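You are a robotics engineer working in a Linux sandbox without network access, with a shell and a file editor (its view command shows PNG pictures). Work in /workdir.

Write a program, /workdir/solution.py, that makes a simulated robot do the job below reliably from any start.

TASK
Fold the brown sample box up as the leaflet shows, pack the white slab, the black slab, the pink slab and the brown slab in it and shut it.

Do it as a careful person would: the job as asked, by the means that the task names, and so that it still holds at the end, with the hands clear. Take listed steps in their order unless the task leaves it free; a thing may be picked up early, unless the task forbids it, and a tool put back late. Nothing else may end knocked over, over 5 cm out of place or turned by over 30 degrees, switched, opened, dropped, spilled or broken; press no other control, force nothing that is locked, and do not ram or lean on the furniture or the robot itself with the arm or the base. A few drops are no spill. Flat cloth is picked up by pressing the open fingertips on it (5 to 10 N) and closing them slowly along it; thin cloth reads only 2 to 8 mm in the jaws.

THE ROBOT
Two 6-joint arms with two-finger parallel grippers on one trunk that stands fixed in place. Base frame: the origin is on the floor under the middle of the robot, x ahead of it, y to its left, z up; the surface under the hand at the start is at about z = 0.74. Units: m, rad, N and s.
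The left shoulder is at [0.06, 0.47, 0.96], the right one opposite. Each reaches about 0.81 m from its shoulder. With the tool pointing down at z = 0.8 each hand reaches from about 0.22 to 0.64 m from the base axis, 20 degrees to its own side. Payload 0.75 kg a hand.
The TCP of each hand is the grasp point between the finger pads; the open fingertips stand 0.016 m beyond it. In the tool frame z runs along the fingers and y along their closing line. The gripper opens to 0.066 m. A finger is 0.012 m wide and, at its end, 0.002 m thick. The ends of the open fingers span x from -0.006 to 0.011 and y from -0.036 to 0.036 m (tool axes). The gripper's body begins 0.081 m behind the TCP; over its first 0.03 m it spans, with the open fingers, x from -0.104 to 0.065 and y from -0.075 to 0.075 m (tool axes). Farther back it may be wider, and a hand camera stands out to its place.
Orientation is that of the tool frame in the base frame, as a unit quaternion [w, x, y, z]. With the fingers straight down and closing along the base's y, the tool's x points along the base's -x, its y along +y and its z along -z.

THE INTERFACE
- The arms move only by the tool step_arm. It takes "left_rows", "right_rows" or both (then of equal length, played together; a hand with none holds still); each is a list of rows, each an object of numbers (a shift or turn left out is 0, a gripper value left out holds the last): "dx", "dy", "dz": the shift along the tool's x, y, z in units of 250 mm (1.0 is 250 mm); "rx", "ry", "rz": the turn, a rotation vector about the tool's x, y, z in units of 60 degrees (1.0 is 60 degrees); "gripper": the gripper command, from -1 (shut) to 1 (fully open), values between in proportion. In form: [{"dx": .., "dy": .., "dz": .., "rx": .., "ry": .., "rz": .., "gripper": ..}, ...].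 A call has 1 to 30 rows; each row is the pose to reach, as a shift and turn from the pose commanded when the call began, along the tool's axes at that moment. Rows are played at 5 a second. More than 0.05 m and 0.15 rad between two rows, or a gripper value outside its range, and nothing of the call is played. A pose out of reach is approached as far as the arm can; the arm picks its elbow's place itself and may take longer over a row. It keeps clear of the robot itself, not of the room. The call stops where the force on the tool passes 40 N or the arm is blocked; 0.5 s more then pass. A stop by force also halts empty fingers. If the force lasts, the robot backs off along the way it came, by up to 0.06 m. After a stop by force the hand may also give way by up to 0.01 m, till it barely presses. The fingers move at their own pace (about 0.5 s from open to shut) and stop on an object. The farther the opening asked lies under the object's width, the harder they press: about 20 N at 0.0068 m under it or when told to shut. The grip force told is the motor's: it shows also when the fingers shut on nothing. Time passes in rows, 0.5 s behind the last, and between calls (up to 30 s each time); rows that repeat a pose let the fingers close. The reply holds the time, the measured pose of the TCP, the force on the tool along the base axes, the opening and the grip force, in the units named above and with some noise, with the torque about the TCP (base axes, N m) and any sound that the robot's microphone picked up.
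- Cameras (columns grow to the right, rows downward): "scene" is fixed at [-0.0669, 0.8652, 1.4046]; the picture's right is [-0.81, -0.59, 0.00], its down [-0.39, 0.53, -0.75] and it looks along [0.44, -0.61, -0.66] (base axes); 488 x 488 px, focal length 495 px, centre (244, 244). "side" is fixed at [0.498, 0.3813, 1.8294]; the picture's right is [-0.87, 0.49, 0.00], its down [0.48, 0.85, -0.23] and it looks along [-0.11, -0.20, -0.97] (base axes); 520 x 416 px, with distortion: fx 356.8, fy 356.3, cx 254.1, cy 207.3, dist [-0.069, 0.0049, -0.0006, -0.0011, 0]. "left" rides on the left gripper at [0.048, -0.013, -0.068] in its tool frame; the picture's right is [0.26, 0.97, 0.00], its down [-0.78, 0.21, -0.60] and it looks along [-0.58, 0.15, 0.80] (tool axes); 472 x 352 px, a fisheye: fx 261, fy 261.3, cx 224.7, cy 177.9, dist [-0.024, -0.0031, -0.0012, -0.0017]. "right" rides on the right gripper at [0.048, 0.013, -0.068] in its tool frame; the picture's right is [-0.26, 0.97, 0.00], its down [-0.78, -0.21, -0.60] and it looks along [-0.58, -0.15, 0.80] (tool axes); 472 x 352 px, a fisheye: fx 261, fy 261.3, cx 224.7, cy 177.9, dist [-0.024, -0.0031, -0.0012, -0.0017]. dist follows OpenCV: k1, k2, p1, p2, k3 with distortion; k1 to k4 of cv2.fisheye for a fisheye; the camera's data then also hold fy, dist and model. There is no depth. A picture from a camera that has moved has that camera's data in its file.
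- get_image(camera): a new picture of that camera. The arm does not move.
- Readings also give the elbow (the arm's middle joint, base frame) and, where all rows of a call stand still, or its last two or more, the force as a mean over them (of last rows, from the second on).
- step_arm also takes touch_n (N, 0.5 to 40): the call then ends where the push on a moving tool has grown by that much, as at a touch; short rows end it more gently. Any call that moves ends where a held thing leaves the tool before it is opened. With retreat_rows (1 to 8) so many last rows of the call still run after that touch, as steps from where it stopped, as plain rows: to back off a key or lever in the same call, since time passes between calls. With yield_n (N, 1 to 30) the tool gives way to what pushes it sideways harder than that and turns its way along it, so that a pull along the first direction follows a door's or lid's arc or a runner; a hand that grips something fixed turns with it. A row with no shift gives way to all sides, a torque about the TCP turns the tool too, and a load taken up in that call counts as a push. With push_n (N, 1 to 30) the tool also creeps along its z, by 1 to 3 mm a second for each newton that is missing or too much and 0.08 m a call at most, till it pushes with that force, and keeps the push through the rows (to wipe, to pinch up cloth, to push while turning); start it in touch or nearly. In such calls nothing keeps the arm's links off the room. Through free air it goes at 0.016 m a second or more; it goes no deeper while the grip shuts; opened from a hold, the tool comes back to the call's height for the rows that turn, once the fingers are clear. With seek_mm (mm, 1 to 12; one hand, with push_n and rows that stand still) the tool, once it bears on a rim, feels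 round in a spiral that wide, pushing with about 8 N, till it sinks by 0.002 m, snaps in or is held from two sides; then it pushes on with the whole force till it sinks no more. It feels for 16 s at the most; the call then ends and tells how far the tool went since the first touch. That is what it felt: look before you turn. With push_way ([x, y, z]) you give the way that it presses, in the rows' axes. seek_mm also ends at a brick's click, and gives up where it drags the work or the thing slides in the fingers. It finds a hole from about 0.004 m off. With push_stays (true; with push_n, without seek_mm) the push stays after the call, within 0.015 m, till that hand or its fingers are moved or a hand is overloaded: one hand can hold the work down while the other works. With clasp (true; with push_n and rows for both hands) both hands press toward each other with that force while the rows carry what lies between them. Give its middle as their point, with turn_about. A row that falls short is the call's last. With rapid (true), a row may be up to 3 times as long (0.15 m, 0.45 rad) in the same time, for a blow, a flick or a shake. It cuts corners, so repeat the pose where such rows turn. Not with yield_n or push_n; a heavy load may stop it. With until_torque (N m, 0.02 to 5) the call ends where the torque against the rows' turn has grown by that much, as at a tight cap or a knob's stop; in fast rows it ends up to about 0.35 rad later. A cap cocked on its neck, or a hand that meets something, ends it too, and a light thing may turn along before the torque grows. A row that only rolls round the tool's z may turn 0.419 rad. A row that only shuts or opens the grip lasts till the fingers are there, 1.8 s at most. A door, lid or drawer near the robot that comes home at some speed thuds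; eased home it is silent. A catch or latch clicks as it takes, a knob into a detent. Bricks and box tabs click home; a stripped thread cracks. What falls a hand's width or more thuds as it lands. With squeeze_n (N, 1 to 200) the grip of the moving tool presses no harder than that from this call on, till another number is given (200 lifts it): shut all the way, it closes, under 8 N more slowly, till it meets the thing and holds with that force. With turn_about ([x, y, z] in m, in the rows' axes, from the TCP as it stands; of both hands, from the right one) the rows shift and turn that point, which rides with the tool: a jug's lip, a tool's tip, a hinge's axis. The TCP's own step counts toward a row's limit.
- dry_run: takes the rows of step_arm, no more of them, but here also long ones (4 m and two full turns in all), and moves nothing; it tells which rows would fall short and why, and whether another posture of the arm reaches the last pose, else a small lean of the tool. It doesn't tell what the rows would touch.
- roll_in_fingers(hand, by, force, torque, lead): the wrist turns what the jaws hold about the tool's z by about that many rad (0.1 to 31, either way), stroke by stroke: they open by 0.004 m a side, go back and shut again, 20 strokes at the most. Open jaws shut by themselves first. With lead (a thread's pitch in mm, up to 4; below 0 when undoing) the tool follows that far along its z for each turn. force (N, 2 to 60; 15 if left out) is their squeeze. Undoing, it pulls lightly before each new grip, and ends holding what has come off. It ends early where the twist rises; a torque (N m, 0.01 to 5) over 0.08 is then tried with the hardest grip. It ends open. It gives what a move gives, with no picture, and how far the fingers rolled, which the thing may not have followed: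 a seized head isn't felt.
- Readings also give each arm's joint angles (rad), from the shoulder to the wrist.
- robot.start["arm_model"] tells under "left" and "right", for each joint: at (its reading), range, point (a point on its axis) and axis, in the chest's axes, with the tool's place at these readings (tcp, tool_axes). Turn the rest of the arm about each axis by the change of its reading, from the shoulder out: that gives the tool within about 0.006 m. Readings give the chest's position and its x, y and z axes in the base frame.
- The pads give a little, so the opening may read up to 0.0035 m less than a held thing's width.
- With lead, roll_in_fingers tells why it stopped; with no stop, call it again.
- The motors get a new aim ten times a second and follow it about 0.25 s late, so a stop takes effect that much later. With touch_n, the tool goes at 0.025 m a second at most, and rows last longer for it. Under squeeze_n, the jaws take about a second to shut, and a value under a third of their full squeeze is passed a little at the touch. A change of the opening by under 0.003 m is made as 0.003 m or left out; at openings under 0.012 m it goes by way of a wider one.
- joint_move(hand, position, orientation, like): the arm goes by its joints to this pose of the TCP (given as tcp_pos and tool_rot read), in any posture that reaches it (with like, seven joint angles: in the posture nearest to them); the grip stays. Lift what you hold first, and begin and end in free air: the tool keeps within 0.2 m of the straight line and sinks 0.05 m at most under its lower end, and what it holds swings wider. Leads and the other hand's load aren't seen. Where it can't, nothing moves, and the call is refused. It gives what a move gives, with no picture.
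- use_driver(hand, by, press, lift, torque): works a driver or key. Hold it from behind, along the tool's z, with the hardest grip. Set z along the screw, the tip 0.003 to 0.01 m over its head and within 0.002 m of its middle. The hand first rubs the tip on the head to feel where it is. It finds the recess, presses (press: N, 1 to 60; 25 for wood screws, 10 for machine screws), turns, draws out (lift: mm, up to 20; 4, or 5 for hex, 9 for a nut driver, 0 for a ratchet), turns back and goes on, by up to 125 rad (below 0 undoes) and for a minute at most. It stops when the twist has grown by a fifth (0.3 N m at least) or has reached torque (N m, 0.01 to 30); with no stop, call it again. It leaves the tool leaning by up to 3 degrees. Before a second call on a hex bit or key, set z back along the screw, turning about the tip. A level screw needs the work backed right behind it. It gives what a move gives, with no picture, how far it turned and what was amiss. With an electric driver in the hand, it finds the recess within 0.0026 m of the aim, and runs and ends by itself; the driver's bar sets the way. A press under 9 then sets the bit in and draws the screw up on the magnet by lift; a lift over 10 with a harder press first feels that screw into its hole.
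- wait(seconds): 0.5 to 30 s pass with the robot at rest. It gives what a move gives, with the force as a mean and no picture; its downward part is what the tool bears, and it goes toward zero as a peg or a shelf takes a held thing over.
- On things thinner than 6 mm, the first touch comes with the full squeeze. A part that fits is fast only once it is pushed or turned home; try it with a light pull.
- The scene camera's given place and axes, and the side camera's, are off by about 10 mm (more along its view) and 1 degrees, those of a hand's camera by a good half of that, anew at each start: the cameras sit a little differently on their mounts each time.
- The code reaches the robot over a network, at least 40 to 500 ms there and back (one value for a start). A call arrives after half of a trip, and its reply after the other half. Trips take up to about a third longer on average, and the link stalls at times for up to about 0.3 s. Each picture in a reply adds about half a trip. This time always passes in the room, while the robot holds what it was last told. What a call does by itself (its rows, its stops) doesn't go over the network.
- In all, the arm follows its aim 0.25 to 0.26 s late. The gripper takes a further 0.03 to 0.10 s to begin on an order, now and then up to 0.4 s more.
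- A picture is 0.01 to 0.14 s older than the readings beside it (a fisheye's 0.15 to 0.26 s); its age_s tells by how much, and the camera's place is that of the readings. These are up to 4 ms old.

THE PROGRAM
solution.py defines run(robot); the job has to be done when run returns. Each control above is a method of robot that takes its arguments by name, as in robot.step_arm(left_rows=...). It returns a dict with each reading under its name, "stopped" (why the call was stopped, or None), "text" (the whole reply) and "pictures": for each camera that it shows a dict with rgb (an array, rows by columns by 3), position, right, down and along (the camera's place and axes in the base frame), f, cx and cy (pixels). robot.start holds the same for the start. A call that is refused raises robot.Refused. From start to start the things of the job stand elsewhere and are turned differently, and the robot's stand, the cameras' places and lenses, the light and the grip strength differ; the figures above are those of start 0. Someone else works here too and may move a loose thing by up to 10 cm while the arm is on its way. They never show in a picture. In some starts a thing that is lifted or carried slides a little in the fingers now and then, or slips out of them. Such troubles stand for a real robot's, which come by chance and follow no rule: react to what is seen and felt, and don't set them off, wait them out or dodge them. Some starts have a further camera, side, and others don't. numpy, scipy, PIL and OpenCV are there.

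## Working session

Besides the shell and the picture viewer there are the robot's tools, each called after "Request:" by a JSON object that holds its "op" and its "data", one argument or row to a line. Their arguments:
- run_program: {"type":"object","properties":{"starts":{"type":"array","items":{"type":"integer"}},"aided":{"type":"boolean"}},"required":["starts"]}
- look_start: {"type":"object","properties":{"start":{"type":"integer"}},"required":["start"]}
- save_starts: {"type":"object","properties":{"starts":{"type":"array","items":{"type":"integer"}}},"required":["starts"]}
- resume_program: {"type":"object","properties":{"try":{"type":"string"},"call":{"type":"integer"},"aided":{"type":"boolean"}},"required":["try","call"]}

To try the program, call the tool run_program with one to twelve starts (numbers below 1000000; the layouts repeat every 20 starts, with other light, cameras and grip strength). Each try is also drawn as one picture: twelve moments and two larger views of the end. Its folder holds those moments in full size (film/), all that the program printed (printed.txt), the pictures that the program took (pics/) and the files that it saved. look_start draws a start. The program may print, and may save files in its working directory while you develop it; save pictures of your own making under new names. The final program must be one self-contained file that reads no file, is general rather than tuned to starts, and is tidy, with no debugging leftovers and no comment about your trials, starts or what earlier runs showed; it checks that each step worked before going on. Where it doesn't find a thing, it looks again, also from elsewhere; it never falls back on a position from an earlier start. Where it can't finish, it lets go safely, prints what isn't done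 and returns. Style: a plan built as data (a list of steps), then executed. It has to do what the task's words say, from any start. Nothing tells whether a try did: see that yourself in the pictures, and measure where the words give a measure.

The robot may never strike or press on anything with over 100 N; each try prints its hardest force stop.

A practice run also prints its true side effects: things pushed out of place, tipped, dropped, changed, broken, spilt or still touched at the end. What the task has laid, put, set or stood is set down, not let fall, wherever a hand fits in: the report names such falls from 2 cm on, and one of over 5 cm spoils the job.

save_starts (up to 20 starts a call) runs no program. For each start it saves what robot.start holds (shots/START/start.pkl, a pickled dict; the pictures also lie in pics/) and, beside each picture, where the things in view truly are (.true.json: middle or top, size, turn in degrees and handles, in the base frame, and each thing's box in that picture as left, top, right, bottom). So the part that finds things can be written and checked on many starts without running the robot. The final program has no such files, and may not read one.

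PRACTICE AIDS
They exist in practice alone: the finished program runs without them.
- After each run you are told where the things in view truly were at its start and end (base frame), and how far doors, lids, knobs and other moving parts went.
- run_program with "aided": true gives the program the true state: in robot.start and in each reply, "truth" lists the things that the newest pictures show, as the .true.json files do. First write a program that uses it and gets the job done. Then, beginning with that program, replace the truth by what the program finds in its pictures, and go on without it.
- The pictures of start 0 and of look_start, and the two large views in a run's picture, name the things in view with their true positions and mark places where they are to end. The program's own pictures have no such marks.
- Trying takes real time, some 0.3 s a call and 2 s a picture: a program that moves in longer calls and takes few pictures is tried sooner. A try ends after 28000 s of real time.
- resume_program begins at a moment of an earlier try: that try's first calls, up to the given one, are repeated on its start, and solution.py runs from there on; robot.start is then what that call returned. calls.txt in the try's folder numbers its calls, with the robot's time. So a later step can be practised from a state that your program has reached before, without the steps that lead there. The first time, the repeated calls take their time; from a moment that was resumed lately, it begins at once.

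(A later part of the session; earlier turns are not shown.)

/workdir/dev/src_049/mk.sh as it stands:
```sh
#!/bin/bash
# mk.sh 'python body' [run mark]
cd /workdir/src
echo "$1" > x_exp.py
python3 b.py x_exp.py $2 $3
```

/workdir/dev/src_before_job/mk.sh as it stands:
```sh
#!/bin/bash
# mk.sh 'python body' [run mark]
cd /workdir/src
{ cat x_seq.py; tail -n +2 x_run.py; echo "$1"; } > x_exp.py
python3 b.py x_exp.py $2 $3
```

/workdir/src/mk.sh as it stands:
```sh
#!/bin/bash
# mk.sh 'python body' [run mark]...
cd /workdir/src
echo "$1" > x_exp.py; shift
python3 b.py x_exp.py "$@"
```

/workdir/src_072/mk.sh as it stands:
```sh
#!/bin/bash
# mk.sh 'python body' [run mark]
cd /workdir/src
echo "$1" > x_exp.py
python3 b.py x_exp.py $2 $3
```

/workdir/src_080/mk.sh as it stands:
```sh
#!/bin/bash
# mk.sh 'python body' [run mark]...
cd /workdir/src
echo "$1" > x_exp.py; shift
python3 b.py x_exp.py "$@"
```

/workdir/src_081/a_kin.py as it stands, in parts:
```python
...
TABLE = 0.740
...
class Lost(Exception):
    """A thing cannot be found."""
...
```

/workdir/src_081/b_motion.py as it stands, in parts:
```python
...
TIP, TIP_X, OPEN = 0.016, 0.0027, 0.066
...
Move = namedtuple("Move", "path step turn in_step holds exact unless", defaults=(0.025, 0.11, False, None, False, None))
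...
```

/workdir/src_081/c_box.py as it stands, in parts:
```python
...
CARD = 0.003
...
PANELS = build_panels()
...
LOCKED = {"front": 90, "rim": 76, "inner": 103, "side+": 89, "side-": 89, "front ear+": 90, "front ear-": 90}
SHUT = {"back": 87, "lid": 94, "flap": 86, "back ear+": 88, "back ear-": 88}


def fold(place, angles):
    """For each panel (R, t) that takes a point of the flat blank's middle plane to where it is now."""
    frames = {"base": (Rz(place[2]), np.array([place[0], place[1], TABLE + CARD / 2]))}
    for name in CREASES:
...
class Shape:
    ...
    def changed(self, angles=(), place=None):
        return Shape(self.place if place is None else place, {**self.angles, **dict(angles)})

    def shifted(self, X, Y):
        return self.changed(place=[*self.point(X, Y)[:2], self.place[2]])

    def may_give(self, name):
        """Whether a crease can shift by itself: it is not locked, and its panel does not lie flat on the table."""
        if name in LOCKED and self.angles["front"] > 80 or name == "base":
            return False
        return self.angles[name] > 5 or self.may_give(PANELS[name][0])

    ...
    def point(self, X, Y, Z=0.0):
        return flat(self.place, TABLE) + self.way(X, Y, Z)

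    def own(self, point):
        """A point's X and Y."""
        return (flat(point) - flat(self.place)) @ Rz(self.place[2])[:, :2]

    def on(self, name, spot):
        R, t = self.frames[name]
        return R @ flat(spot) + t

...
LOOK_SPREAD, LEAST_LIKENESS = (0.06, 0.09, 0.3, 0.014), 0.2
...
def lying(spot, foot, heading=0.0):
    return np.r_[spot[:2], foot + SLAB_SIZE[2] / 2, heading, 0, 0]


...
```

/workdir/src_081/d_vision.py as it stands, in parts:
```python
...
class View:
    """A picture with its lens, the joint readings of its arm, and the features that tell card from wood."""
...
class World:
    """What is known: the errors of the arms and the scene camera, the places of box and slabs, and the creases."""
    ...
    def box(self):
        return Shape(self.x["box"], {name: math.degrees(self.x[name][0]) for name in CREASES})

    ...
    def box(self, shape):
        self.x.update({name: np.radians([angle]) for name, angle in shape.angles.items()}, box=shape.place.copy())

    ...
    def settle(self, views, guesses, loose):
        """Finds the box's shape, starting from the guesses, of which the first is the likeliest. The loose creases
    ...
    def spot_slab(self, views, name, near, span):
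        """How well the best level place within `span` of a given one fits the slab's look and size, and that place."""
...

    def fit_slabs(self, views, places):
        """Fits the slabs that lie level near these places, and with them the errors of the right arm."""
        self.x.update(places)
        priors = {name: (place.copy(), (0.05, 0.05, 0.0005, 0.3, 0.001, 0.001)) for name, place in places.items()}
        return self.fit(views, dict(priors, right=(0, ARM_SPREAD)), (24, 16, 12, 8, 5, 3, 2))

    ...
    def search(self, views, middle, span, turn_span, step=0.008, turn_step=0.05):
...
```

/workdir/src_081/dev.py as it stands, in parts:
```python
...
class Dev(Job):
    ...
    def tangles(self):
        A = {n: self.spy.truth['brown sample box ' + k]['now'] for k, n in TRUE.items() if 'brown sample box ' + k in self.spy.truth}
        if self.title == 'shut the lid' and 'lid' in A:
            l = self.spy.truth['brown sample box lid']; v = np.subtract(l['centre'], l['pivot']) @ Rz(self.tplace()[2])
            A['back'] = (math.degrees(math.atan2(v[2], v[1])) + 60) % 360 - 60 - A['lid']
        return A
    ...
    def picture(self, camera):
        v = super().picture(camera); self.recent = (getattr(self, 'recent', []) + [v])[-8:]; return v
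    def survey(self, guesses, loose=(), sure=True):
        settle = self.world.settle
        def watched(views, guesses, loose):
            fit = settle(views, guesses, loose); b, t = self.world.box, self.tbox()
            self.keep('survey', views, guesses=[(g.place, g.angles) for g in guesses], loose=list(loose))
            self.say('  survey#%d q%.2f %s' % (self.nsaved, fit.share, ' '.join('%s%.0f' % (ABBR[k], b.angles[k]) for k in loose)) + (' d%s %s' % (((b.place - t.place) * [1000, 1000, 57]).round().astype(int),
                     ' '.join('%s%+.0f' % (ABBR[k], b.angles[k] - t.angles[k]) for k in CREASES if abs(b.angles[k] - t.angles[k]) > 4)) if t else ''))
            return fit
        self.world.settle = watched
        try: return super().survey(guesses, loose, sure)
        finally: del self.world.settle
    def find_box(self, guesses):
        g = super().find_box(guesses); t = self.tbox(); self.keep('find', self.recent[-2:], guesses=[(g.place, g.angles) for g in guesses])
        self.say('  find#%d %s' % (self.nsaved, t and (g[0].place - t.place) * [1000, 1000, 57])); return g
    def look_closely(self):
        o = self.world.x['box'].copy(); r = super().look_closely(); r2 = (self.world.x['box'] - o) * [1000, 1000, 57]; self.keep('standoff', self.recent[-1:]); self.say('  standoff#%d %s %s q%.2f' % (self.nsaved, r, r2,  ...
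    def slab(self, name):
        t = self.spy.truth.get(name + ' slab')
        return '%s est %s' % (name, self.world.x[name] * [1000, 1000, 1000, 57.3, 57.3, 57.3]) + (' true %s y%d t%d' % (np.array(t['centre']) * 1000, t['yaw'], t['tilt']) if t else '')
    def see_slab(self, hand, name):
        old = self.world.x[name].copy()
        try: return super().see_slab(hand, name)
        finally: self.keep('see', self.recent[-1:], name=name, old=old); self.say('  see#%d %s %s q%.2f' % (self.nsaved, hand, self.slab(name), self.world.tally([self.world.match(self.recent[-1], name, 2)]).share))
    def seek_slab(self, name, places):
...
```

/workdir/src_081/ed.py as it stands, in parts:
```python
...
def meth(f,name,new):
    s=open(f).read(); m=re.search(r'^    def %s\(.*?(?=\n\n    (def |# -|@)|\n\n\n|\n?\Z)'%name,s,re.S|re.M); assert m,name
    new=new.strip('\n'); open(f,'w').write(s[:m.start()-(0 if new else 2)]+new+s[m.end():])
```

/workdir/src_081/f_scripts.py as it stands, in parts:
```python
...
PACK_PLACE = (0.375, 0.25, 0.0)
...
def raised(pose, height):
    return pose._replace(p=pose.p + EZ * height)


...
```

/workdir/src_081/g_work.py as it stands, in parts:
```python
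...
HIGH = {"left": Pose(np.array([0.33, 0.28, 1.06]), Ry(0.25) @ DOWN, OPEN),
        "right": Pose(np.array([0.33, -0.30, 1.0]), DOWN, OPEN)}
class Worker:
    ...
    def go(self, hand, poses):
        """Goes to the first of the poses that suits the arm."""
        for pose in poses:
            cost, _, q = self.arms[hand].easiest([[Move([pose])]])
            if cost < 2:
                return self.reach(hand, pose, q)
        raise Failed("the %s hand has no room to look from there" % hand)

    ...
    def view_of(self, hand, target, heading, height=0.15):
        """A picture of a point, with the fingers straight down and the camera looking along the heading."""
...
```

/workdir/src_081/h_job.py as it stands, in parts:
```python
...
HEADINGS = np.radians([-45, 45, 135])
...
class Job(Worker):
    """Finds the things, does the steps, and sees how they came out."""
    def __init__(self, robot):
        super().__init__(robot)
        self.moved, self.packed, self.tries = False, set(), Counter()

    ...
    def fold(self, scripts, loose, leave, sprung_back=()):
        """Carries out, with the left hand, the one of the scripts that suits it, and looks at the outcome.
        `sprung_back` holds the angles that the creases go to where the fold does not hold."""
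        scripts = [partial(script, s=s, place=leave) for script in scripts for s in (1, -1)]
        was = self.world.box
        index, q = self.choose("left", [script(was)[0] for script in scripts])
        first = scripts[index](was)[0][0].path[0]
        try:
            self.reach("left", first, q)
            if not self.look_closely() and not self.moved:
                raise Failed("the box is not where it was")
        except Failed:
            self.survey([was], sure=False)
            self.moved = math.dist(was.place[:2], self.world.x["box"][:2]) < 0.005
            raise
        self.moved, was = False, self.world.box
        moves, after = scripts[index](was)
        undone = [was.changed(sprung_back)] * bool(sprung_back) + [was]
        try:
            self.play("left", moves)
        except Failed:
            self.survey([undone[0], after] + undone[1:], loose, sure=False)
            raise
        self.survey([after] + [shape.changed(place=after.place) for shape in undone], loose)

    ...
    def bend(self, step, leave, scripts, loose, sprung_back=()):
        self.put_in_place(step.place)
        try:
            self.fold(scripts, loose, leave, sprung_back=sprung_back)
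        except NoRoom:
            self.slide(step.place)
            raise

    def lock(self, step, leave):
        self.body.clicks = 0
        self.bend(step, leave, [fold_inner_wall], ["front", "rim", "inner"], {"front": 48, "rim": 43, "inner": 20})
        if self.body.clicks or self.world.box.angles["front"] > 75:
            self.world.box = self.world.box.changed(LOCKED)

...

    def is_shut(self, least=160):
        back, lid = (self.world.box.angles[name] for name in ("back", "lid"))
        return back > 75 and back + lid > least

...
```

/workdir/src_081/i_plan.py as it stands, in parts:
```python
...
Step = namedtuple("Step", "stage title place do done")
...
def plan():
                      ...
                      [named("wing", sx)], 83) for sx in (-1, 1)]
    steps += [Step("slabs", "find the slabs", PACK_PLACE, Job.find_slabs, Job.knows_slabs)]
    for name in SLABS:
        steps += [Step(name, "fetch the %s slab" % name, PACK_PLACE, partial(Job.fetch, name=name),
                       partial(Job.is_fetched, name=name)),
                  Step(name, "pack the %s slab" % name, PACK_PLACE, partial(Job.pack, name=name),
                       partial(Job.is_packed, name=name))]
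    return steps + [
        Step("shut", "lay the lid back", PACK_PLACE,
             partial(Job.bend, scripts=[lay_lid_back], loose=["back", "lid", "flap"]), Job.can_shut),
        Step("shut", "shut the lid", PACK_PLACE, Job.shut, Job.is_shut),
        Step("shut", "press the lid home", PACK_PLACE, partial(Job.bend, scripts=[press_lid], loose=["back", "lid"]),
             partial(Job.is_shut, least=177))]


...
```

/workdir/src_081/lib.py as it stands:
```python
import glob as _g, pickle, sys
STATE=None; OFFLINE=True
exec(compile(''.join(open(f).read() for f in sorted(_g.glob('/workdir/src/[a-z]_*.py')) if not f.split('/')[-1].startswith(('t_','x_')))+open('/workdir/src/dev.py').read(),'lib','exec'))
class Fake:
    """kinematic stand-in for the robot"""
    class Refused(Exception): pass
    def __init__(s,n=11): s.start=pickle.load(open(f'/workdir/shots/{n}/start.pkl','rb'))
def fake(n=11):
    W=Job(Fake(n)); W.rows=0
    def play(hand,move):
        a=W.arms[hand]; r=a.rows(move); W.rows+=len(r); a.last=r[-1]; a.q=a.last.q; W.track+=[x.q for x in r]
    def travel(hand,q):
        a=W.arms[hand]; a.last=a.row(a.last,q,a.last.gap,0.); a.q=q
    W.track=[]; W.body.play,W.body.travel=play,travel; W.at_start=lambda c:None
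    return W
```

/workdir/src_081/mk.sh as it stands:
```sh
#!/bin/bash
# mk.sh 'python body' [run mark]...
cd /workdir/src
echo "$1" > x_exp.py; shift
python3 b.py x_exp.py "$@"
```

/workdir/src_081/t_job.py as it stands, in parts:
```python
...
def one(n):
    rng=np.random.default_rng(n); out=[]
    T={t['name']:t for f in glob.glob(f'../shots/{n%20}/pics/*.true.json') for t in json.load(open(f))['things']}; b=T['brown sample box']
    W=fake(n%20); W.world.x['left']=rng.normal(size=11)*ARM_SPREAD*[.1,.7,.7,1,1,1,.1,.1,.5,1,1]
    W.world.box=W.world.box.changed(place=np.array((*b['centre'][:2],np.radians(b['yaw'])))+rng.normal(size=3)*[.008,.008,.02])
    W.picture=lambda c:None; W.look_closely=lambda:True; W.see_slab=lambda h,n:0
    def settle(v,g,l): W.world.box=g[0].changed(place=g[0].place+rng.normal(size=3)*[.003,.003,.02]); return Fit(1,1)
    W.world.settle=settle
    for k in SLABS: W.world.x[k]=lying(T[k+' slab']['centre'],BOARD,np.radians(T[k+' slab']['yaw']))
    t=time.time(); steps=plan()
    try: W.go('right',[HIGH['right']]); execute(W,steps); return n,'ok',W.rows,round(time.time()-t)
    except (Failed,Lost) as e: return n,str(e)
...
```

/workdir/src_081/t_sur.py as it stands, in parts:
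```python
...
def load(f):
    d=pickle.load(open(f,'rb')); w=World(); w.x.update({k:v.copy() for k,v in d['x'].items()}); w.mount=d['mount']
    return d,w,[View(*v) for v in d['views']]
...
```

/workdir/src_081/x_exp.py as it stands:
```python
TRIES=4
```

```bash
cd /workdir; ./e.sh <<'E'
sub('c_box.py','''SHUT = {"back": 87, "lid": 94, "flap": 86, "back ear+": 88, "back ear-": 88}
''','''SHUT = {"back": 87, "lid": 94, "flap": 86, "back ear+": 88, "back ear-": 88}
# What the card springs back to where the tabs do not take, or the flap does not.
UNLOCKED = [{"front": 48, "rim": 43, "inner": 20}]
AJAR = [{"back": back, "lid": lid, "flap": flap}
        for back, lid, flap in ((48, 52, 22), (46, 48, 58), (40, 33, 56), (35, 17, 56), (33, 0, 60))]
''')
sub('c_box.py','''    def may_give(self, name):''','''    def is_covered(self, least=160):
        return self.angles["back"] > 75 and self.angles["back"] + self.angles["lid"] > least

    def may_give(self, name):''')
sub('d_vision.py','''    def fit_slabs(self, views, places):''','''    def shows_inside(self, views):
        """Whether one of the bright slabs is to be seen in the box."""
        return any(self.spot_slab([view], name, lying(self.x["box"], TABLE + CARD), 0.12)[0] > LEAST_LIKENESS
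                   for view in views for name in ("white", "pink"))

    def fit_slabs(self, views, places):''')
meth('h_job.py','find_box','''    def find_box(self, guesses):
        """From high up, finds roughly where the box stands; returns the guesses of its shape, moved there."""
        world = self.world
        self.doubts = [guess.changed(place=guess.place + (x, y, 0))
                       for guess in guesses for x, y in product((-0.05, 0.05), repeat=2)] + guesses
        self.go("left", [HIGH["left"]])
        views, middle, found = [self.picture("scene"), self.picture("left")], np.mean([g.place for g in guesses], 0), []
        for guess in guesses:
            world.box = guess
            found.append((world.search(views, middle, 0.18, 0.8, 0.01, 0.06), world.x["box"]))
        return [guess.changed(place=max(found, key=lambda f: f[0])[1]) for guess in guesses]
''')
meth('h_job.py','survey','''    def survey(self, guesses, loose=(), sure=True):
        """Looks at the box from all round and fits its place and shape. An open box has much of a shut one's
        outline, so the guess that it is shut holds only where no slab shows."""
        middle = np.mean([guesses[0].own(guesses[0].on(name, np.mean(PANELS[name][3], 0)))[1]
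                          for name in loose or ["base"]])
        for least in (0.82, 0.75, 0.6):
            self.doubts = shapes = guesses if sure else self.find_box(guesses) + guesses
            self.world.box = shapes[0]
            target = shapes[0].point(0, np.clip(0.8 * middle, -0.04, 0.2), 0.02 + 0.05 * (middle > 0.15))
            views = [self.view_of("left", target, heading) for heading in HEADINGS]
            self.slabs_show = bool(self.packed) and self.world.shows_inside(views)
            shapes = [shape for shape in shapes if not (self.slabs_show and shape.is_covered())]
            if self.world.settle(views, shapes or list(map(guesses[0].changed, AJAR)), loose).share > least:
                self.doubts = []
                return
            sure = False
        raise Lost("the box is not to be seen")
''')
sub('h_job.py','self.moved, self.packed, self.tries = False, set(), Counter()','self.moved, self.slabs_show, self.packed, self.tries = False, False, set(), Counter()')
sub('h_job.py','`sprung_back` holds the angles that the creases go to where the fold does not hold."""','`sprung_back` lists the angles that the creases may go to where the fold does not hold."""')
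sub('h_job.py','undone = [was.changed(sprung_back)] * bool(sprung_back) + [was]','undone = [was.changed(angles) for angles in sprung_back] + [was]')
sub('h_job.py','["front", "rim", "inner"], {"front": 48, "rim": 43, "inner": 20})','["front", "rim", "inner"], UNLOCKED)')
meth('h_job.py','shut','''    def move_lid(self, step, leave, script):
        self.survey([self.world.box], ["back", "lid", "flap"])
        self.bend(step, leave, [script], ["back", "lid"], AJAR)
''')
meth('h_job.py','is_shut','''    def is_shut(self, least=160):
        return self.world.box.is_covered(least) and not self.slabs_show
''')
sub('i_plan.py','''        Step("shut", "lay the lid back", PACK_PLACE,
             partial(Job.bend, scripts=[lay_lid_back], loose=["back", "lid", "flap"]), Job.can_shut),
        Step("shut", "shut the lid", PACK_PLACE, Job.shut, Job.is_shut),
        Step("shut", "press the lid home", PACK_PLACE, partial(Job.bend, scripts=[press_lid], loose=["back", "lid"]),
             partial(Job.is_shut, least=177))]''','''        Step("shut", title, PACK_PLACE, partial(Job.move_lid, script=script), done) for title, script, done in (
            ("lay the lid back", lay_lid_back, Job.can_shut), ("shut the lid", shut_lid, Job.is_shut),
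            ("press the lid home", press_lid, partial(Job.is_shut, least=177)))]''')
sub('dev.py',"if self.title == 'shut the lid' and 'lid' in A:","if 'the lid' in self.title and 'lid' in A:")
E
cd src; sed -i 's/W.look_closely=lambda:True;/W.look_closely=lambda:True; W.world.shows_inside=lambda v:False;/' t_job.py; python3 t_job.py 2; cat > t_in.py <<'E'
from lib import *
import glob
for f in sorted(glob.glob('/workdir/runs/08[0-3]*/views_*.pkl')):
    d=pickle.load(open(f,'rb'))
    if d['tag']=='survey' and 'the lid' in d['title']:
        W=World(); W.x.update(d['x']); W.mount=d['mount']; V=[View(*v) for v in d['views']]
        print('%s:%d %.2f'%(f[18:25].replace('start',''),d['true'][1]['back']+d['true'][1]['lid'],max(W.spot_slab([v],n,lying(W.x['box'],.743),.12)[0] for v in V for n in ('white','pink'))),end='; ')
E
python3 t_in.py
```

```text
(2, 'ok', 2447, 6)
20:24 0.76; 20:181 0.06; 21:20 0.79; 21:181 0.06; 25:23 0.86; 25:181 0.05; 28:23 0.74; 28:181 0.06; 29:21 0.69; 29:181 0.05; 32:26 0.81; 32:181 0.05; 34:24 0.87; 34:181 0.05; 35:26 0.82; 35:181 0.06; 38:23 0.81; 38:181 0.05; 39:20 0.82; 39:181 0.05; 22:24 0.78; 22:181 0.06; 24:23 0.81; 24:181 0.04; 26:20 0.71; 26:181 0.05; 27:23 0.71; 27:181 0.05; 31:22 0.79; 31:181 0.06; 33:20 0.77; 33:181 0.05; 33:182 0.07; 33:182 0.07; 33:182 0.07; 36:20 0.78; 36:181 0.06; 37:23 0.63; 37:181 0.05; 40:25 0.85; 40:181 0.05; 43:24 0.82; 43:181 0.06; 50:22 0.78; 50:181 0.04; 54:16 0.72; 54:16 0.71; 54:181 0.06; 43:24 0.79; 43:51 0.60; 43:51 0.60; 43:51 0.60; 43:50 0.83; 43:50 0.73; 43:50 0.84; 43:50 0.84; 27:23 0.72; 27:181 0.06; 27:182 0.07; 
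```

```bash
cd /workdir/src; cat > x_badshut.txt <<'E'
FROM='shut'; TRIES=3
_shut, _do = shut_lid, Job.move_lid
BAD=[]
def shut_lid(box, s, place):
    if not BAD: return _shut(box, s, place)
    if MODE=='A': return _shut(box.shifted(0, 0.012), s, place)
    moves, after = _shut(box, s, place)
    if MODE=='B': return moves[:3]+[Move([raised(moves[2].path[-1], 0.16)], step=0.01)], after
    if MODE=='C': return moves[:3]+[Move([m._replace(gap=OPEN) for m in mv.path], step=0.004) for mv in moves[-3:]], after
def _once(self, step, leave, script):
    if step.title=='shut the lid' and self.tries[step.title]==1: BAD.append(1)
    try: _do(self, step, leave, script)
    finally: BAD.clear()
Job.move_lid=_once
E
./mk.sh "$(cat x_badshut.txt; echo "MODE='A'")" 081_start43 761 081_start27 749
```

```text
(no output)
```

Request:
{"op": "resume_program", "data": {
  "try": "081_start43",
  "call": 761,
  "aided": true
}}

```text
start 43: the program ran to its end; ended at 1499 s after 115 calls; force stops 1, the hardest at 43 N; side effects: none; picture: runs/084_start43/film.png
truly, at the start (base frame, m): brown sample box middle [0.413, 0.29, 0.741], turned 6.0 degrees; white slab middle [0.481, -0.088, 0.759], turned -40.0 degrees; brown sample box inside top [0.413, 0.292, 0.743], turned 6.0 degrees; black slab middle [0.548, -0.148, 0.759], turned -45.0 degrees; pink slab middle [0.551, -0.009, 0.759], turned -43.0 degrees; brown slab middle [0.618, -0.069, 0.759], turned -38.0 degrees; sage tin lid middle [0.43, -0.83, 0.933], turned 180.0 degrees; sage paint tin middle [0.43, -0.83, 0.865], turned 180.0 degrees; mixing pot middle [0.63, -0.83, 0.85], turned -90.0 degrees; brown sample box left side middle [0.296, 0.279, 0.741], turned to 0.0 degrees (shut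 90.0, open 0.0); brown sample box left front ear middle [0.308, 0.157, 0.741], turned to -0.0 degrees (shut 90.0, open 0.0); brown sample box front wall middle [0.425, 0.169, 0.741], turned to -0.0 degrees (shut 90.0, open 0.0); brown sample box wall top middle [0.428, 0.14, 0.741], turned to -0.0 degrees (shut 90.0, open 0.0); brown sample box left back ear middle [0.285, 0.4, 0.741], turned to 0.0 degrees (shut 90.0, open 0.0); brown sample box inner wall middle [0.43, 0.112, 0.741], turned to 0.0 degrees (shut 90.0, open 0.0); brown sample box back wall middle [0.401, 0.412, 0.741], turned to -0.0 degrees (shut 90.0, open 0.0)
truly, at the end (base frame, m): brown sample box middle [0.375, 0.25, 0.741], turned 0.0 degrees; white slab middle [0.412, 0.296, 0.753], turned -1.0 degrees; black slab middle [0.34, 0.298, 0.753], turned 0.0 degrees; pink slab middle [0.41, 0.216, 0.753], turned 0.0 degrees; brown slab middle [0.338, 0.216, 0.753], turned 0.0 degrees; brown sample box wall top middle [0.376, 0.157, 0.793], turned to 89.7 degrees (shut 90.0, open 0.0); brown sample box right lid wing middle [0.462, 0.255, 0.769], turned to 90.7 degrees (shut 90.0, open 0.0); brown sample box right side middle [0.467, 0.25, 0.767], turned to 89.6 degrees (shut 90.0, open 0.0); brown sample box lid middle [0.375, 0.257, 0.789], turned to 94.4 degrees (shut 90.0, open 0.0); brown sample box inner wall middle [0.375, 0.16, 0.767], turned to 89.5 degrees (shut 90.0, open 0.0); brown sample box lid flap middle [0.375, 0.165, 0.765], turned to 85.3 degrees (shut 90.0, open 0.0); brown sample box front wall middle [0.376, 0.153, 0.767], turned to 89.4 degrees (shut 90.0, open 0.0); brown sample box right back ear middle [0.438, 0.344, 0.767], turned to 89.5 degrees (shut 90.0, open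 0.0); brown sample box back wall middle [0.375, 0.348, 0.767], turned to 87.6 degrees (shut 90.0, open 0.0); brown sample box left lid wing middle [0.288, 0.254, 0.769], turned to 89.9 degrees (shut 90.0, open 0.0); brown sample box left side middle [0.284, 0.25, 0.767], turned to 89.6 degrees (shut 90.0, open 0.0)
truly, parts that move: brown sample box left side turns from 90 (shut) to 0 (open) degrees: 0 at the start, 0 to 89.6 on the way, 89.6 at the end; brown sample box left front ear turns from 90 (shut) to 0 (open) degrees: -0 at the start, -0 to 89.6 on the way, 89.6 at the end; brown sample box front wall turns from 90 (shut) to 0 (open) degrees: -0 at the start, -0 to 89.4 on the way, 89.4 at the end; brown sample box wall top turns from 90 (shut) to 0 (open) degrees: -0 at the start, -0 to 89.9 on the way, 89.7 at the end; brown sample box left back ear turns from 90 (shut) to 0 (open) degrees: 0 at the start, 0 to 89.5 on the way, 89.5 at the end; brown sample box inner wall turns from 90 (shut) to 0 (open) degrees: 0 at the start, 0 to 89.5 on the way, 89.5 at the end; brown sample box back wall turns from 90 (shut) to 0 (open) degrees: -0 at the start, -0 to 87.6 on the way, 87.6 at the end; brown sample box right side turns from 90 (shut) to 0 (open) degrees: 89.1 at the start, 89.1 to 89.6 on the way, 89.6 at the end
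Trouble at 'shut the lid': @792 at 43 N (the readings are from after the stop); the commanded pose is now the measured one
DONE 876 calls 265 s
```

```bash
cd /workdir; cat $(ls -d runs/0* | tail -1)/log.txt | cut -c1-125 | tail -n +5
```

```text
  . e[0 1 0] F[-11   6  -6] g66.0 | box 375,247 y0 BE-=88 BE+=88 B=75 L=10 a18(-0) b43(-55) tip 91,258 
  STOP@776 stopped in row 23 (left hand): the force on the tool passed its limit at 43 N (the readings are from after the
  . e[0 0 0] F[0 0 8] g66.5 | box 375,247 y0 B=90 L=50 FL=54 a34(-1) b45(-14) tip -86,158 
  . e[ 0 -2  5] F[-2  3 -6] g66.0 | box 375,244 y0 a30(+1) b45(-12) tip -83,164 
  . e[ 1 -1  5] F[-1  2 -8] g66.0 | box 375,244 y0 L=40 a-0(+2) b64(+3) tip -63,190 
  find#3 [-2.1 -2.1 -0.4] | box 375,244 y0 BE-=84 BE+=84 B=33 L=18 
  survey#4 q0.91 B35 L17 d[-1  0  1]  | box 375,244 y0 
  FAILED stopped in row 23 (left hand): the force on the tool passed its limit at 43 N (the readings are from after the stop)
== shut the lid (mark 792, 70 s)
  survey#5 q0.89 B35 L16 FL52 d[-2  1  1]  | box 375,244 y0 
  standoff#6 True [1.5 0.7 0. ] q0.86 | box 375,244 y0 
  . e[1 0 1] F[2 0 7] g66.0 | box 375,244 y0 a4(+22) b-4(-54) tip 241,214 
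  . e[0 1 0] F[-12   7  -5] g66.0 | box 375,244 y0 BE-=88 BE+=88 B=75 L=32 a16(+1) b51(-35) tip 14,239 
  . e[0 1 1] F[-8 10  1] g66.0 | box 375,244 y0 B=90 L=69 a24(-0) b40(+15) tip -111,94 
  . e[0 0 0] F[-9 10 -1] g57.1 | box 375,244 y0 a28(-1) b34(+2) tip -111,94 
  . e[ 0 -1  0] F[-9 13  1] g45.6 | box 375,244 y0 B=85 L=75 FL=84 a25(-1) b34(-1) tip -90,77 
  . e[-1 -3  1] F[-12  14   3] g32.6 | box 375,245 y0 FL=108 a21(-0) b28(+0) tip -73,68 
  . e[-1 -3  1] F[-11  15   3] g32.8 | box 375,245 y0 L=80 a22(-1) b30(+0) tip -74,54 
  . e[-1 -2  1] F[ 13 -20  -4] g29.9 | box 375,250 y0 L=84 FL=91 a18(-0) b22(+0) tip -87,40 
  . e[0 0 0] F[ 12 -11  -2] g50.7 | box 375,250 y0 L=87 a15(-1) b5(+34) tip -86,29 
  . e[-2  2 -6] F[ 2 -3 14] g50.5 | box 375,250 y0 L=94 FL=85 a18(-0) b0(+31) tip -86,3 
  . e[-1  0  0] F[-3  1 -8] g50.7 | box 375,250 y0 a16(+25) b-25(+35) tip -86,3 
  . e[-1  0 -2] F[-1  1 -8] g64.4 | box 375,250 y0 a29(+213) b-213(+51) tip -86,3 
  survey#7 q0.93 B89 L88 d[ 0 -1  0] L-7 FL+6 BE--8 | box 375,250 y0 
== press the lid home (mark 825, 159 s)
  survey#8 q0.86 B88 L89 FL93 d[-1  0  0] L-5 FL+7 BE+-5 BE--5 | box 375,250 y0 
  standoff#9 True [ 0.7 -2.4  0.5] q0.91 | box 375,250 y0 
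  . e[0 1 0] F[ 3 -2  5] g64.4 | box 375,250 y0 
  . e[-3  2 -8] F[ 1  0 10] g64.4 | box 375,250 y0 
  . e[-1  0  0] F[-2  2 -8] g64.4 | box 375,250 y0 
  . e[-2 -1  0] F[-1  0 -7] g64.4 | box 375,250 y0 
  survey#10 q0.94 B89 L88 d[ 0 -1  0] L-7 FL+7 W++4 BE--8 | box 375,250 y0 
== press the lid home (mark 850, 211 s)
  survey#11 q0.84 B91 L90 FL73 d[0 1 0] L-4 FL-12 BE+-5 W++5 BE--5 | box 375,250 y0 
  standoff#12 True [-0.2 -1.4  0.4] q0.99 | box 375,250 y0 
  . e[ 0 -2  0] F[ 4 -2  5] g64.4 | box 375,250 y0 
  . e[-3  1 -7] F[ 1 -1 10] g64.4 | box 375,250 y0 
  . e[-2  0 -1] F[-2  2 -7] g64.4 | box 375,250 y0 
  . e[-1  0  0] F[-1  2 -8] g64.4 | box 375,250 y0 
  survey#13 q0.91 B87 L94 d[-1  0  0] BE+-5 W++6 BE--9 | box 375,250 y0 
end | box 375,250 y0 
```

```bash
cd /workdir/src; ls; wc -l a_kin.py b_motion.py c_box.py d_vision.py f_scripts.py g_work.py h_job.py i_plan.py; cat i_plan.py; cat b.py; cat mk.sh
```

```text
a_kin.py
b.py
b_motion.py
bench.sh
body_close.txt
body_lift.txt
body_probe.txt
body_x.txt
c_box.py
d_vision.py
dev.py
ed.py
f_scripts.py
g_work.py
h_job.py
i_plan.py
lib.py
mk.sh
t_all.py
t_bench.py
t_benchs.py
t_bundle.py
t_bundle2.py
t_cal.py
t_cmd.py
t_col.py
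t_dry.py
t_edge.py
t_eff.py
t_first.py
t_in.py
t_job.py
t_joint.py
t_joint2.py
t_joint3.py
t_jump.py
t_lay.py
t_lifts.py
t_look.py
t_map.py
t_over.py
t_p2.py
t_pick.py
t_place.py
t_place2.py
t_see.py
t_see2.py
t_see3.py
t_sheet.py
t_shut.py
t_sl2.py
t_slab.py
t_spot.py
t_stand.py
t_sur.py
t_wings.py
x_badshut.txt
x_drag.txt
x_drop.txt
x_exp.py
x_lifts.txt
x_run.py
x_seq.py
  138 a_kin.py
  267 b_motion.py
  188 c_box.py
  368 d_vision.py
  403 f_scripts.py
  117 g_work.py
  287 h_job.py
   85 i_plan.py
 1853 total


# ---------------------------------------------------------------- the plan

# A step: its stage, its title, where the box is to stand for it, how it is done, and how it is told that it is done.
Step = namedtuple("Step", "stage title place do done")
TRIES = 6


def bent(crease, least):
    return partial(Job.is_bent, **{crease: least})


def bending(stage, title, place, scripts, creases, least):
    """A step that is done when the first of its creases stands at more than the least angle."""
    return Step(stage, title, place, partial(Job.bend, scripts=scripts, loose=creases), bent(creases[0], least))


def plan():
    """The job in the leaflet's order."""
    steps, where = [], {-1: "near", 1: "far"}
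    for sx in (1, -1):
        side = named("side", sx)
        steps += [Step("sides", "lift the %s side" % where[sx], SIDE_PLACE[sx], partial(Job.lift, sx=sx),
                       bent(side, 14))]
        steps += [Step("sides", "%s the %s side up" % (verb, where[sx]), SIDE_PLACE[sx],
                       partial(Job.stand_up, sx=sx, script=script), bent(side, least))
                  for verb, script, least in (("bend", raise_side, 31), ("fold", fold_side, 68))]
    for sx, (sy, ear) in product((-1, 1), ((-1, "front ear"), (1, "back ear"))):
        steps += [bending("ears", "fold the %s %s in" % (where[sx], ear), EAR_PLACE[sx],
                          [partial(fold_ear, sx=sx, sy=sy)], [named(ear, sx)], 74)]
    steps += [
        bending("front", "lift the front wall", FRONT_PLACE, [partial(lift_front, sx=sx) for sx in (-1, 1)],
                ["front"], 17),
        bending("front", "raise the front wall", FRONT_PLACE, [raise_front], ["front"], 41),
        Step("rim", "fold the wall top over", FRONT_PLACE,
             partial(Job.bend, scripts=[fold_rim], loose=["rim", "front"]), Job.is_curled),
        Step("lock", "fold the inner wall down", FRONT_PLACE, Job.lock, bent("front", 80)),
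        Step("lock", "click the tabs in", FRONT_PLACE, partial(Job.bend, scripts=[press_rim], loose=["front"]),
             Job.has_clicked),
        bending("back", "raise the back wall", FRONT_PLACE, [raise_back], ["back", "lid"], 13),
        Step("back", "press the tabs home", LID_PLACE[1], partial(Job.bend, scripts=[press_rim], loose=["back", "lid"]),
             bent("rim", 84))]
    steps += [bending("lid", "raise the %s wing" % where[sx], LID_PLACE[sx], [partial(raise_wing, sx=sx)],
                      [named("wing", sx)], 33) for sx in (1, -1)]
    steps += [bending("lid", "fold the flap in", LID_PLACE[-1], [raise_flap], ["flap"], 50)]
    steps += [bending("lid", "fold the %s wing in" % where[sx], LID_PLACE[sx], [partial(overfold, sx=sx)],
                      [named("wing", sx)], 83) for sx in (-1, 1)]
    steps += [Step("slabs", "find the slabs", PACK_PLACE, Job.find_slabs, Job.knows_slabs)]
    for name in SLABS:
        steps += [Step(name, "fetch the %s slab" % name, PACK_PLACE, partial(Job.fetch, name=name),
                       partial(Job.is_fetched, name=name)),
                  Step(name, "pack the %s slab" % name, PACK_PLACE, partial(Job.pack, name=name),
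                       partial(Job.is_packed, name=name))]
    return steps + [
        Step("shut", title, PACK_PLACE, partial(Job.move_lid, script=script), done) for title, script, done in (
            ("lay the lid back", lay_lid_back, Job.can_shut), ("shut the lid", shut_lid, Job.is_shut),
            ("press the lid home", press_lid, partial(Job.is_shut, least=177)))]


def execute(job, steps):
    """Stage by stage, takes up the first step that is not done; `steps` keeps what remains."""
    while steps:
        stage = [step for step in steps if step.stage == steps[0].stage]
        step = next((step for step in stage if not step.done(job)), None)
        if step is None:
            del steps[:len(stage)]
            continue
        job.tries[step.title] += 1
        if job.tries[step.title] > TRIES:
            raise Failed("could not %s" % step.title)
        try:
            step.do(job, step, (steps[steps.index(step) + 1:] or [step])[0].place)
        except Failed as trouble:
            print("Trouble at '%s': %s" % (step.title, trouble))


def run(robot):
    job, steps = Job(robot), plan()
    try:
        job.find_blank()
        execute(job, steps)
        print("The box is folded, packed and shut.")
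    except (Failed, Lost) as trouble:
        print("Stopped: %s. Not done: %s." % (trouble, "; ".join(step.title for step in steps)))
import sys,glob,base64,pickle,py_compile,os
# usage: b.py exp.py [run mark]...   |   b.py final
os.chdir('/workdir/src')
src=''.join(open(f).read() for f in sorted(glob.glob('[a-z]_*.py')) if not f.startswith(('t_','x_')))
if sys.argv[1]!='final':
    states=[]
    for run,mark in zip(sys.argv[2::2],sys.argv[3::2]):
        f=sorted(glob.glob('../runs/%s/mark_%s.pkl'%(run,mark)))[-1]
        states.append(base64.b64encode(open(f,'rb').read()))
    src+='\nSTATE = %r\n'%states+open('dev.py').read()+open(sys.argv[1]).read()
open('../solution.py','w').write(src)
py_compile.compile('../solution.py',doraise=True)
#!/bin/bash
# mk.sh 'python body' [run mark]...
cd /workdir/src
echo "$1" > x_exp.py; shift
python3 b.py x_exp.py "$@"
```

```bash
cd /workdir/src; cat h_job.py
```

```text
# ---------------------------------------------------------------- the job

HEADINGS = np.radians([-45, 45, 135])
# How the hand may lean on a slab, in the box and outside it; and how high each hand carries a slab's foot.
BED_LEANS = [(lean, 0) for lean in (0, 8, -8, 20, -20)]
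LEANS = [(lean * a, roll * b) for leans in ((10, 20, 31), (42,)) for roll in (0, 7, 12) for lean in leans
         for a in (1, -1) for b in (1, -1)[:1 + roll]]
CLEAR = {"left": 0.809, "right": 0.783}


class Job(Worker):
    """Finds the things, does the steps, and sees how they came out."""

    def __init__(self, robot):
        super().__init__(robot)
        self.moved, self.slabs_show, self.packed, self.tries = False, False, set(), Counter()

    # ------------------------------------------------------------ finding the box

    def find_blank(self):
        """Finds the flat blank, and on it the errors of the left arm and of the cameras."""
        world = self.world
        self.go("right", [HIGH["right"]])
        for _ in range(3):
            scene = self.picture("scene")
            world.search([scene], np.array([0.39, 0.24, 0.1]), 0.2, 0.8, 0.01, 0.06)
            world.fit([scene], {"box": (world.x["box"], (0.05, 0.05, 0.1)), "scene": (0, LENS_SPREAD)}, (6, 4, 3, 2))
            views = []
            for X, Y, Z, heading, lean in ((0, 0, .16, 0, (0, 0)), (0, -.08, .10, -1.2, (.35, 0)),
                                           (-.04, .08, .10, -1.9, (-.3, .2)), (0, .2, .10, -.6, (-.3, -.3)),
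                                           (.02, 0, .09, .6, (0, -.4)), (-.06, -.03, .09, -.3, (.2, .3))):
                p, R = world.box.point(X, Y, Z), rot(flat(lean)) @ Rz(heading) @ DOWN
                p[0] = np.clip(p[0], 0.29, 0.46)
                self.go("left", [Pose(p + k * (HIGH["left"].p - p), R, OPEN) for k in (0, 0.2, 0.4, 0.7)])
                views.append(self.picture("left"))
            world.learn_mount(views)
            world.search(views[:3], world.x["box"], 0.05, 0.15, 0.005, 0.03)
            fit = world.fit(views, {"box": (world.x["box"].copy(), (0.05, 0.05, 0.1)), "left": (0, ARM_SPREAD)},
                            (24, 16, 12, 8, 5, 3, 2))
            if fit.share > 0.8:
                world.fit([scene], {"box": (world.x["box"].copy(), 1e-5), "scene": (0, LENS_SPREAD)}, (10, 6, 4, 3, 2))
                return
            world.x.update(left=np.zeros(11), scene=np.zeros(6))
            self.go("left", [HIGH["left"]])
        raise Lost("the flat box is not to be seen")

    def find_box(self, guesses):
        """From high up, finds roughly where the box stands; returns the guesses of its shape, moved there."""
        world = self.world
        self.doubts = [guess.changed(place=guess.place + (x, y, 0))
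                       for guess in guesses for x, y in product((-0.05, 0.05), repeat=2)] + guesses
        self.go("left", [HIGH["left"]])
        views, middle, found = [self.picture("scene"), self.picture("left")], np.mean([g.place for g in guesses], 0), []
        for guess in guesses:
            world.box = guess
            found.append((world.search(views, middle, 0.18, 0.8, 0.01, 0.06), world.x["box"]))
        return [guess.changed(place=max(found, key=lambda f: f[0])[1]) for guess in guesses]

    def survey(self, guesses, loose=(), sure=True):
        """Looks at the box from all round and fits its place and shape. An open box has much of a shut one's
        outline, so the guess that it is shut holds only where no slab shows."""
        middle = np.mean([guesses[0].own(guesses[0].on(name, np.mean(PANELS[name][3], 0)))[1]
                          for name in loose or ["base"]])
        for least in (0.82, 0.75, 0.6):
            self.doubts = shapes = guesses if sure else self.find_box(guesses) + guesses
            self.world.box = shapes[0]
            target = shapes[0].point(0, np.clip(0.8 * middle, -0.04, 0.2), 0.02 + 0.05 * (middle > 0.15))
            views = [self.view_of("left", target, heading) for heading in HEADINGS]
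            self.slabs_show = bool(self.packed) and self.world.shows_inside(views)
            shapes = [shape for shape in shapes if not (self.slabs_show and shape.is_covered())]
            if self.world.settle(views, shapes or list(map(guesses[0].changed, AJAR)), loose).share > least:
                self.doubts = []
                return
            sure = False
        raise Lost("the box is not to be seen")

    def look_closely(self):
        """From just before a script begins: whether the box is still there."""
        world, box = self.world, self.world.box
        fit = world.fit([self.picture("left")], {"box": (box.place, (0.002, 0.002, 0.01))}, (8, 5, 3, 2))
        there = fit.share > 0.55 and math.dist(box.place[:2], world.x["box"][:2]) < 0.008
        if not there:
            world.box = box
        return there

    # ------------------------------------------------------------ folding

    def fold(self, scripts, loose, leave, sprung_back=()):
        """Carries out, with the left hand, the one of the scripts that suits it, and looks at the outcome.
        `sprung_back` lists the angles that the creases may go to where the fold does not hold."""
        scripts = [partial(script, s=s, place=leave) for script in scripts for s in (1, -1)]
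        was = self.world.box
        index, q = self.choose("left", [script(was)[0] for script in scripts])
        first = scripts[index](was)[0][0].path[0]
        try:
            self.reach("left", first, q)
            if not self.look_closely() and not self.moved:
                raise Failed("the box is not where it was")
        except Failed:
            self.survey([was], sure=False)
            self.moved = math.dist(was.place[:2], self.world.x["box"][:2]) < 0.005
            raise
        self.moved, was = False, self.world.box
        moves, after = scripts[index](was)
        undone = [was.changed(angles) for angles in sprung_back] + [was]
        try:
            self.play("left", moves)
        except Failed:
            self.survey([undone[0], after] + undone[1:], loose, sure=False)
            raise
        self.survey([after] + [shape.changed(place=after.place) for shape in undone], loose)

    def slide(self, place):
        sides = [partial(drag_by_side, sx=sx) for sx in (1, -1) if self.world.box.angles[named("side", sx)] > 60]
        self.fold(sides or [drag_blank], (), place)

    def put_in_place(self, place):
        """Slides the box to where a step needs it, if it stands far from there."""
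        off = self.world.x["box"] - place
        if math.hypot(*off[:2]) > 0.022 or abs(off[2]) > 0.12:
            self.slide(place)

    def effort(self, sx):
        """How awkward it is to lift and bend this side where the box stands."""
        lifted = self.world.box.changed({named("side", sx): 22})
        lifts = [lift_side(lifted, s, None, sx)[0] for s in (1, -1)]
        folds = [raise_side(lifted, s, None, sx, lean)[0] for s in (1, -1) for lean in (0, 15, -15)]
        return max(self.arms["left"].easiest(lifts)[0], self.arms["left"].easiest(folds)[0])

    def lift(self, step, leave, sx):
        for _ in range(3):
            if self.effort(sx) < 3:
                break
            self.put_in_place(step.place)
        deeper = (0.0, 0.0015, -0.001)[(self.tries[step.title] - 1) % 3]
        self.fold([partial(lift_side, sx=sx, deeper=deeper)], [named("side", sx)], leave)

    def stand_up(self, step, leave, sx, script):
        try:
            self.fold([partial(script, sx=sx, lean=lean) for lean in (0, 15, -15)], [named("side", sx)], leave)
        except NoRoom:
            self.slide(step.place)
            raise

    def bend(self, step, leave, scripts, loose, sprung_back=()):
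        self.put_in_place(step.place)
        try:
            self.fold(scripts, loose, leave, sprung_back=sprung_back)
        except NoRoom:
            self.slide(step.place)
            raise

    def lock(self, step, leave):
        self.body.clicks = 0
        self.bend(step, leave, [fold_inner_wall], ["front", "rim", "inner"], UNLOCKED)
        if self.body.clicks or self.world.box.angles["front"] > 75:
            self.world.box = self.world.box.changed(LOCKED)

    def is_curled(self):
        return sum(front_angles(self.world.box)[1:]) > 20

    def has_clicked(self):
        return self.body.clicks > 0 or self.tries["click the tabs in"] > 1

    def is_bent(self, **least):
        return all(self.world.box.angles[name] > angle for name, angle in least.items())

    # ------------------------------------------------------------ packing

    def find_slabs(self, step, leave):
        """Finds the slabs on their board, and on them the errors of the right arm and its camera."""
        world, views = self.world, []
        self.go("left", [HIGH["left"]])
        world.x["right"] = np.zeros(11)
        for x, y, heading in ((0.31, -0.10, 0.9), (0.33, -0.10, 0.0), (0.36, -0.23, -0.2)):
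            self.go("right", [Pose(np.array([x, y, 1.0]), Rz(heading) @ DOWN, OPEN)])
            views.append(self.picture("right"))
        world.learn_mount(views)
        found = {name: max((world.spot_slab([view], name, lying((0.47, -0.15), BOARD), 0.25) for view in views),
                           key=lambda spot: spot[0])[1] for name in SLABS}
        middle = np.median(list(found.values()), 0)
        for heading, lean in ((0.9, -0.25), (-0.6, -0.1), (0.2, -0.45)):
            R = Rz(heading) @ Ry(lean) @ DOWN
            p = flat(middle, BOARD) - 0.17 * R @ unit([-0.25, 0, 1])
            self.go("right", [Pose(p + k * (HIGH["right"].p - p), R, OPEN) for k in (0, 0.2, 0.4, 0.6)])
            views.append(self.picture("right"))
        world.learn_mount(views)
        world.fit_slabs(views[1:], found)
        found = {name: world.spot_slab(views[1:], name, lying(middle, BOARD), 0.22)[1] for name in SLABS}
        if world.fit_slabs(views[1:], found).share < 0.6:
            for name in SLABS:
                del world.x[name]
            raise Failed("the slabs are not clearly seen")

    def knows_slabs(self):
        return all(name in self.world.x for name in SLABS)

    def see_slab(self, hand, name):
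        """From just above: sees that the slab is near where it should be; returns how far it lies from there."""
        world, views, old = self.world, [self.picture(hand)], self.world.x[name]
        score, place = world.spot_slab(views, name, old, 0.025) if is_level(old) else (1, old)
        world.x[name] = np.r_[place[:4], old[4:]]
        fit = world.fit(views, {name: (world.x[name].copy(), (0.02, 0.02, 0.003, 0.2, 0.001, 0.001))})
        if score < LEAST_LIKENESS or fit.share < 0.5:
            world.x[name] = old
            raise Failed("the %s slab is not where it should be" % name)
        return math.dist(old[:2], world.x[name][:2])

    def seek_slab(self, name, places):
        """Looks for a slab from higher up and from three sides: round each of the places, then all over the table."""
        for place in places + [(x, y) for y in (0.1, -0.08, -0.26) for x in (0.37, 0.53)]:
            hand, other = HANDS if place[1] > 0.03 else HANDS[::-1]
            self.go(other, [HIGH[other]])
            views = [self.view_of(hand, flat(place, TABLE), heading + 0.7 * SIGNS[hand][0], 0.17)
                     for heading in (-0.9, 0.0, 0.9)]
            if self.world.locate_slab(views, name, place):
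                return
        raise Lost("the %s slab is not to be seen" % name)

    def carry_slab(self, hand, name, goal, leans):
        """Takes a slab to the goal, and sees that it lies there."""
        world, arm, origin = self.world, self.arms[hand], self.world.x[name]
        if not is_level(origin):
            leans = sorted(leans, key=lambda lean: max(across_slab(end, 1, *lean).R[2, 2] for end in (origin, goal)))
        grips = [(goal + (0, 0, 0, half, 0, 0), dict(clear=CLEAR[hand], s=s, lean=lean, roll=roll))
                 for lean, roll in leans for s in (1, -1) for half in (0, math.pi)]
        index, q = self.choose(hand, (take_slab(origin, **way) + set_slab(end, **way) for end, way in grips), 1.2)
        end, way = grips[index]
        try:
            self.reach(hand, take_slab(origin, **way)[0].path[0], q)
            if self.see_slab(hand, name) > 0.015:
                return self.carry_slab(hand, name, goal, leans)
            origin = world.x[name]
            try:
                for move in take_slab(origin, **way) + set_slab(end, **way):
                    self.body.play(hand, move)
            except Failed:
                if SLAB_HELD[0] < arm.gap < SLAB_HELD[1]:
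                    self.play(hand, [Move([raised(arm.aim, 0.02)])] + set_slab(origin, **way))
                else:
                    self.let_go(hand)
                raise
            world.x[name] = end
            self.see_slab(hand, name)
        except Failed:
            self.seek_slab(name, [arm.aim.p, origin, goal])
            raise

    def fetch(self, step, leave, name):
        """Sets the slab down level in front of the box: with the right hand, unless it is already on the left."""
        self.go("right", [HIGH["right"]])
        self.survey([self.world.box])
        hand, other = HANDS if self.world.x[name][1] > 0.03 else HANDS[::-1]
        if hand == "right":
            self.put_in_place(step.place)
        self.go(other, [HIGH[other]])
        self.carry_slab(hand, name, RELAY, LEANS)

    def is_fetched(self, name):
        place = self.world.x[name]
        return is_level(place) and place[0] > 0.28 and place[1] > 0.03

    def pack(self, step, leave, name):
        self.go("right", [HIGH["right"]])
        self.survey([self.world.box])
        box = self.world.box
        self.carry_slab("left", name, lying(box.point(*SLABS[name].bed), TABLE + CARD, box.place[2]), BED_LEANS)
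        if math.dist(box.own(self.world.x[name]), SLABS[name].bed) < 0.015:
            self.packed.add(name)

    def is_packed(self, name):
        return name in self.packed

    # ------------------------------------------------------------ shutting

    def move_lid(self, step, leave, script):
        self.survey([self.world.box], ["back", "lid", "flap"])
        self.bend(step, leave, [script], ["back", "lid"], AJAR)

    def is_shut(self, least=160):
        return self.world.box.is_covered(least) and not self.slabs_show

    def can_shut(self):
        """Whether the wings will pass over the back ears, and the flap is folded enough to be tucked in."""
        return self.is_shut() or self.world.box.angles["lid"] < 40 and self.is_bent(flap=50)
```

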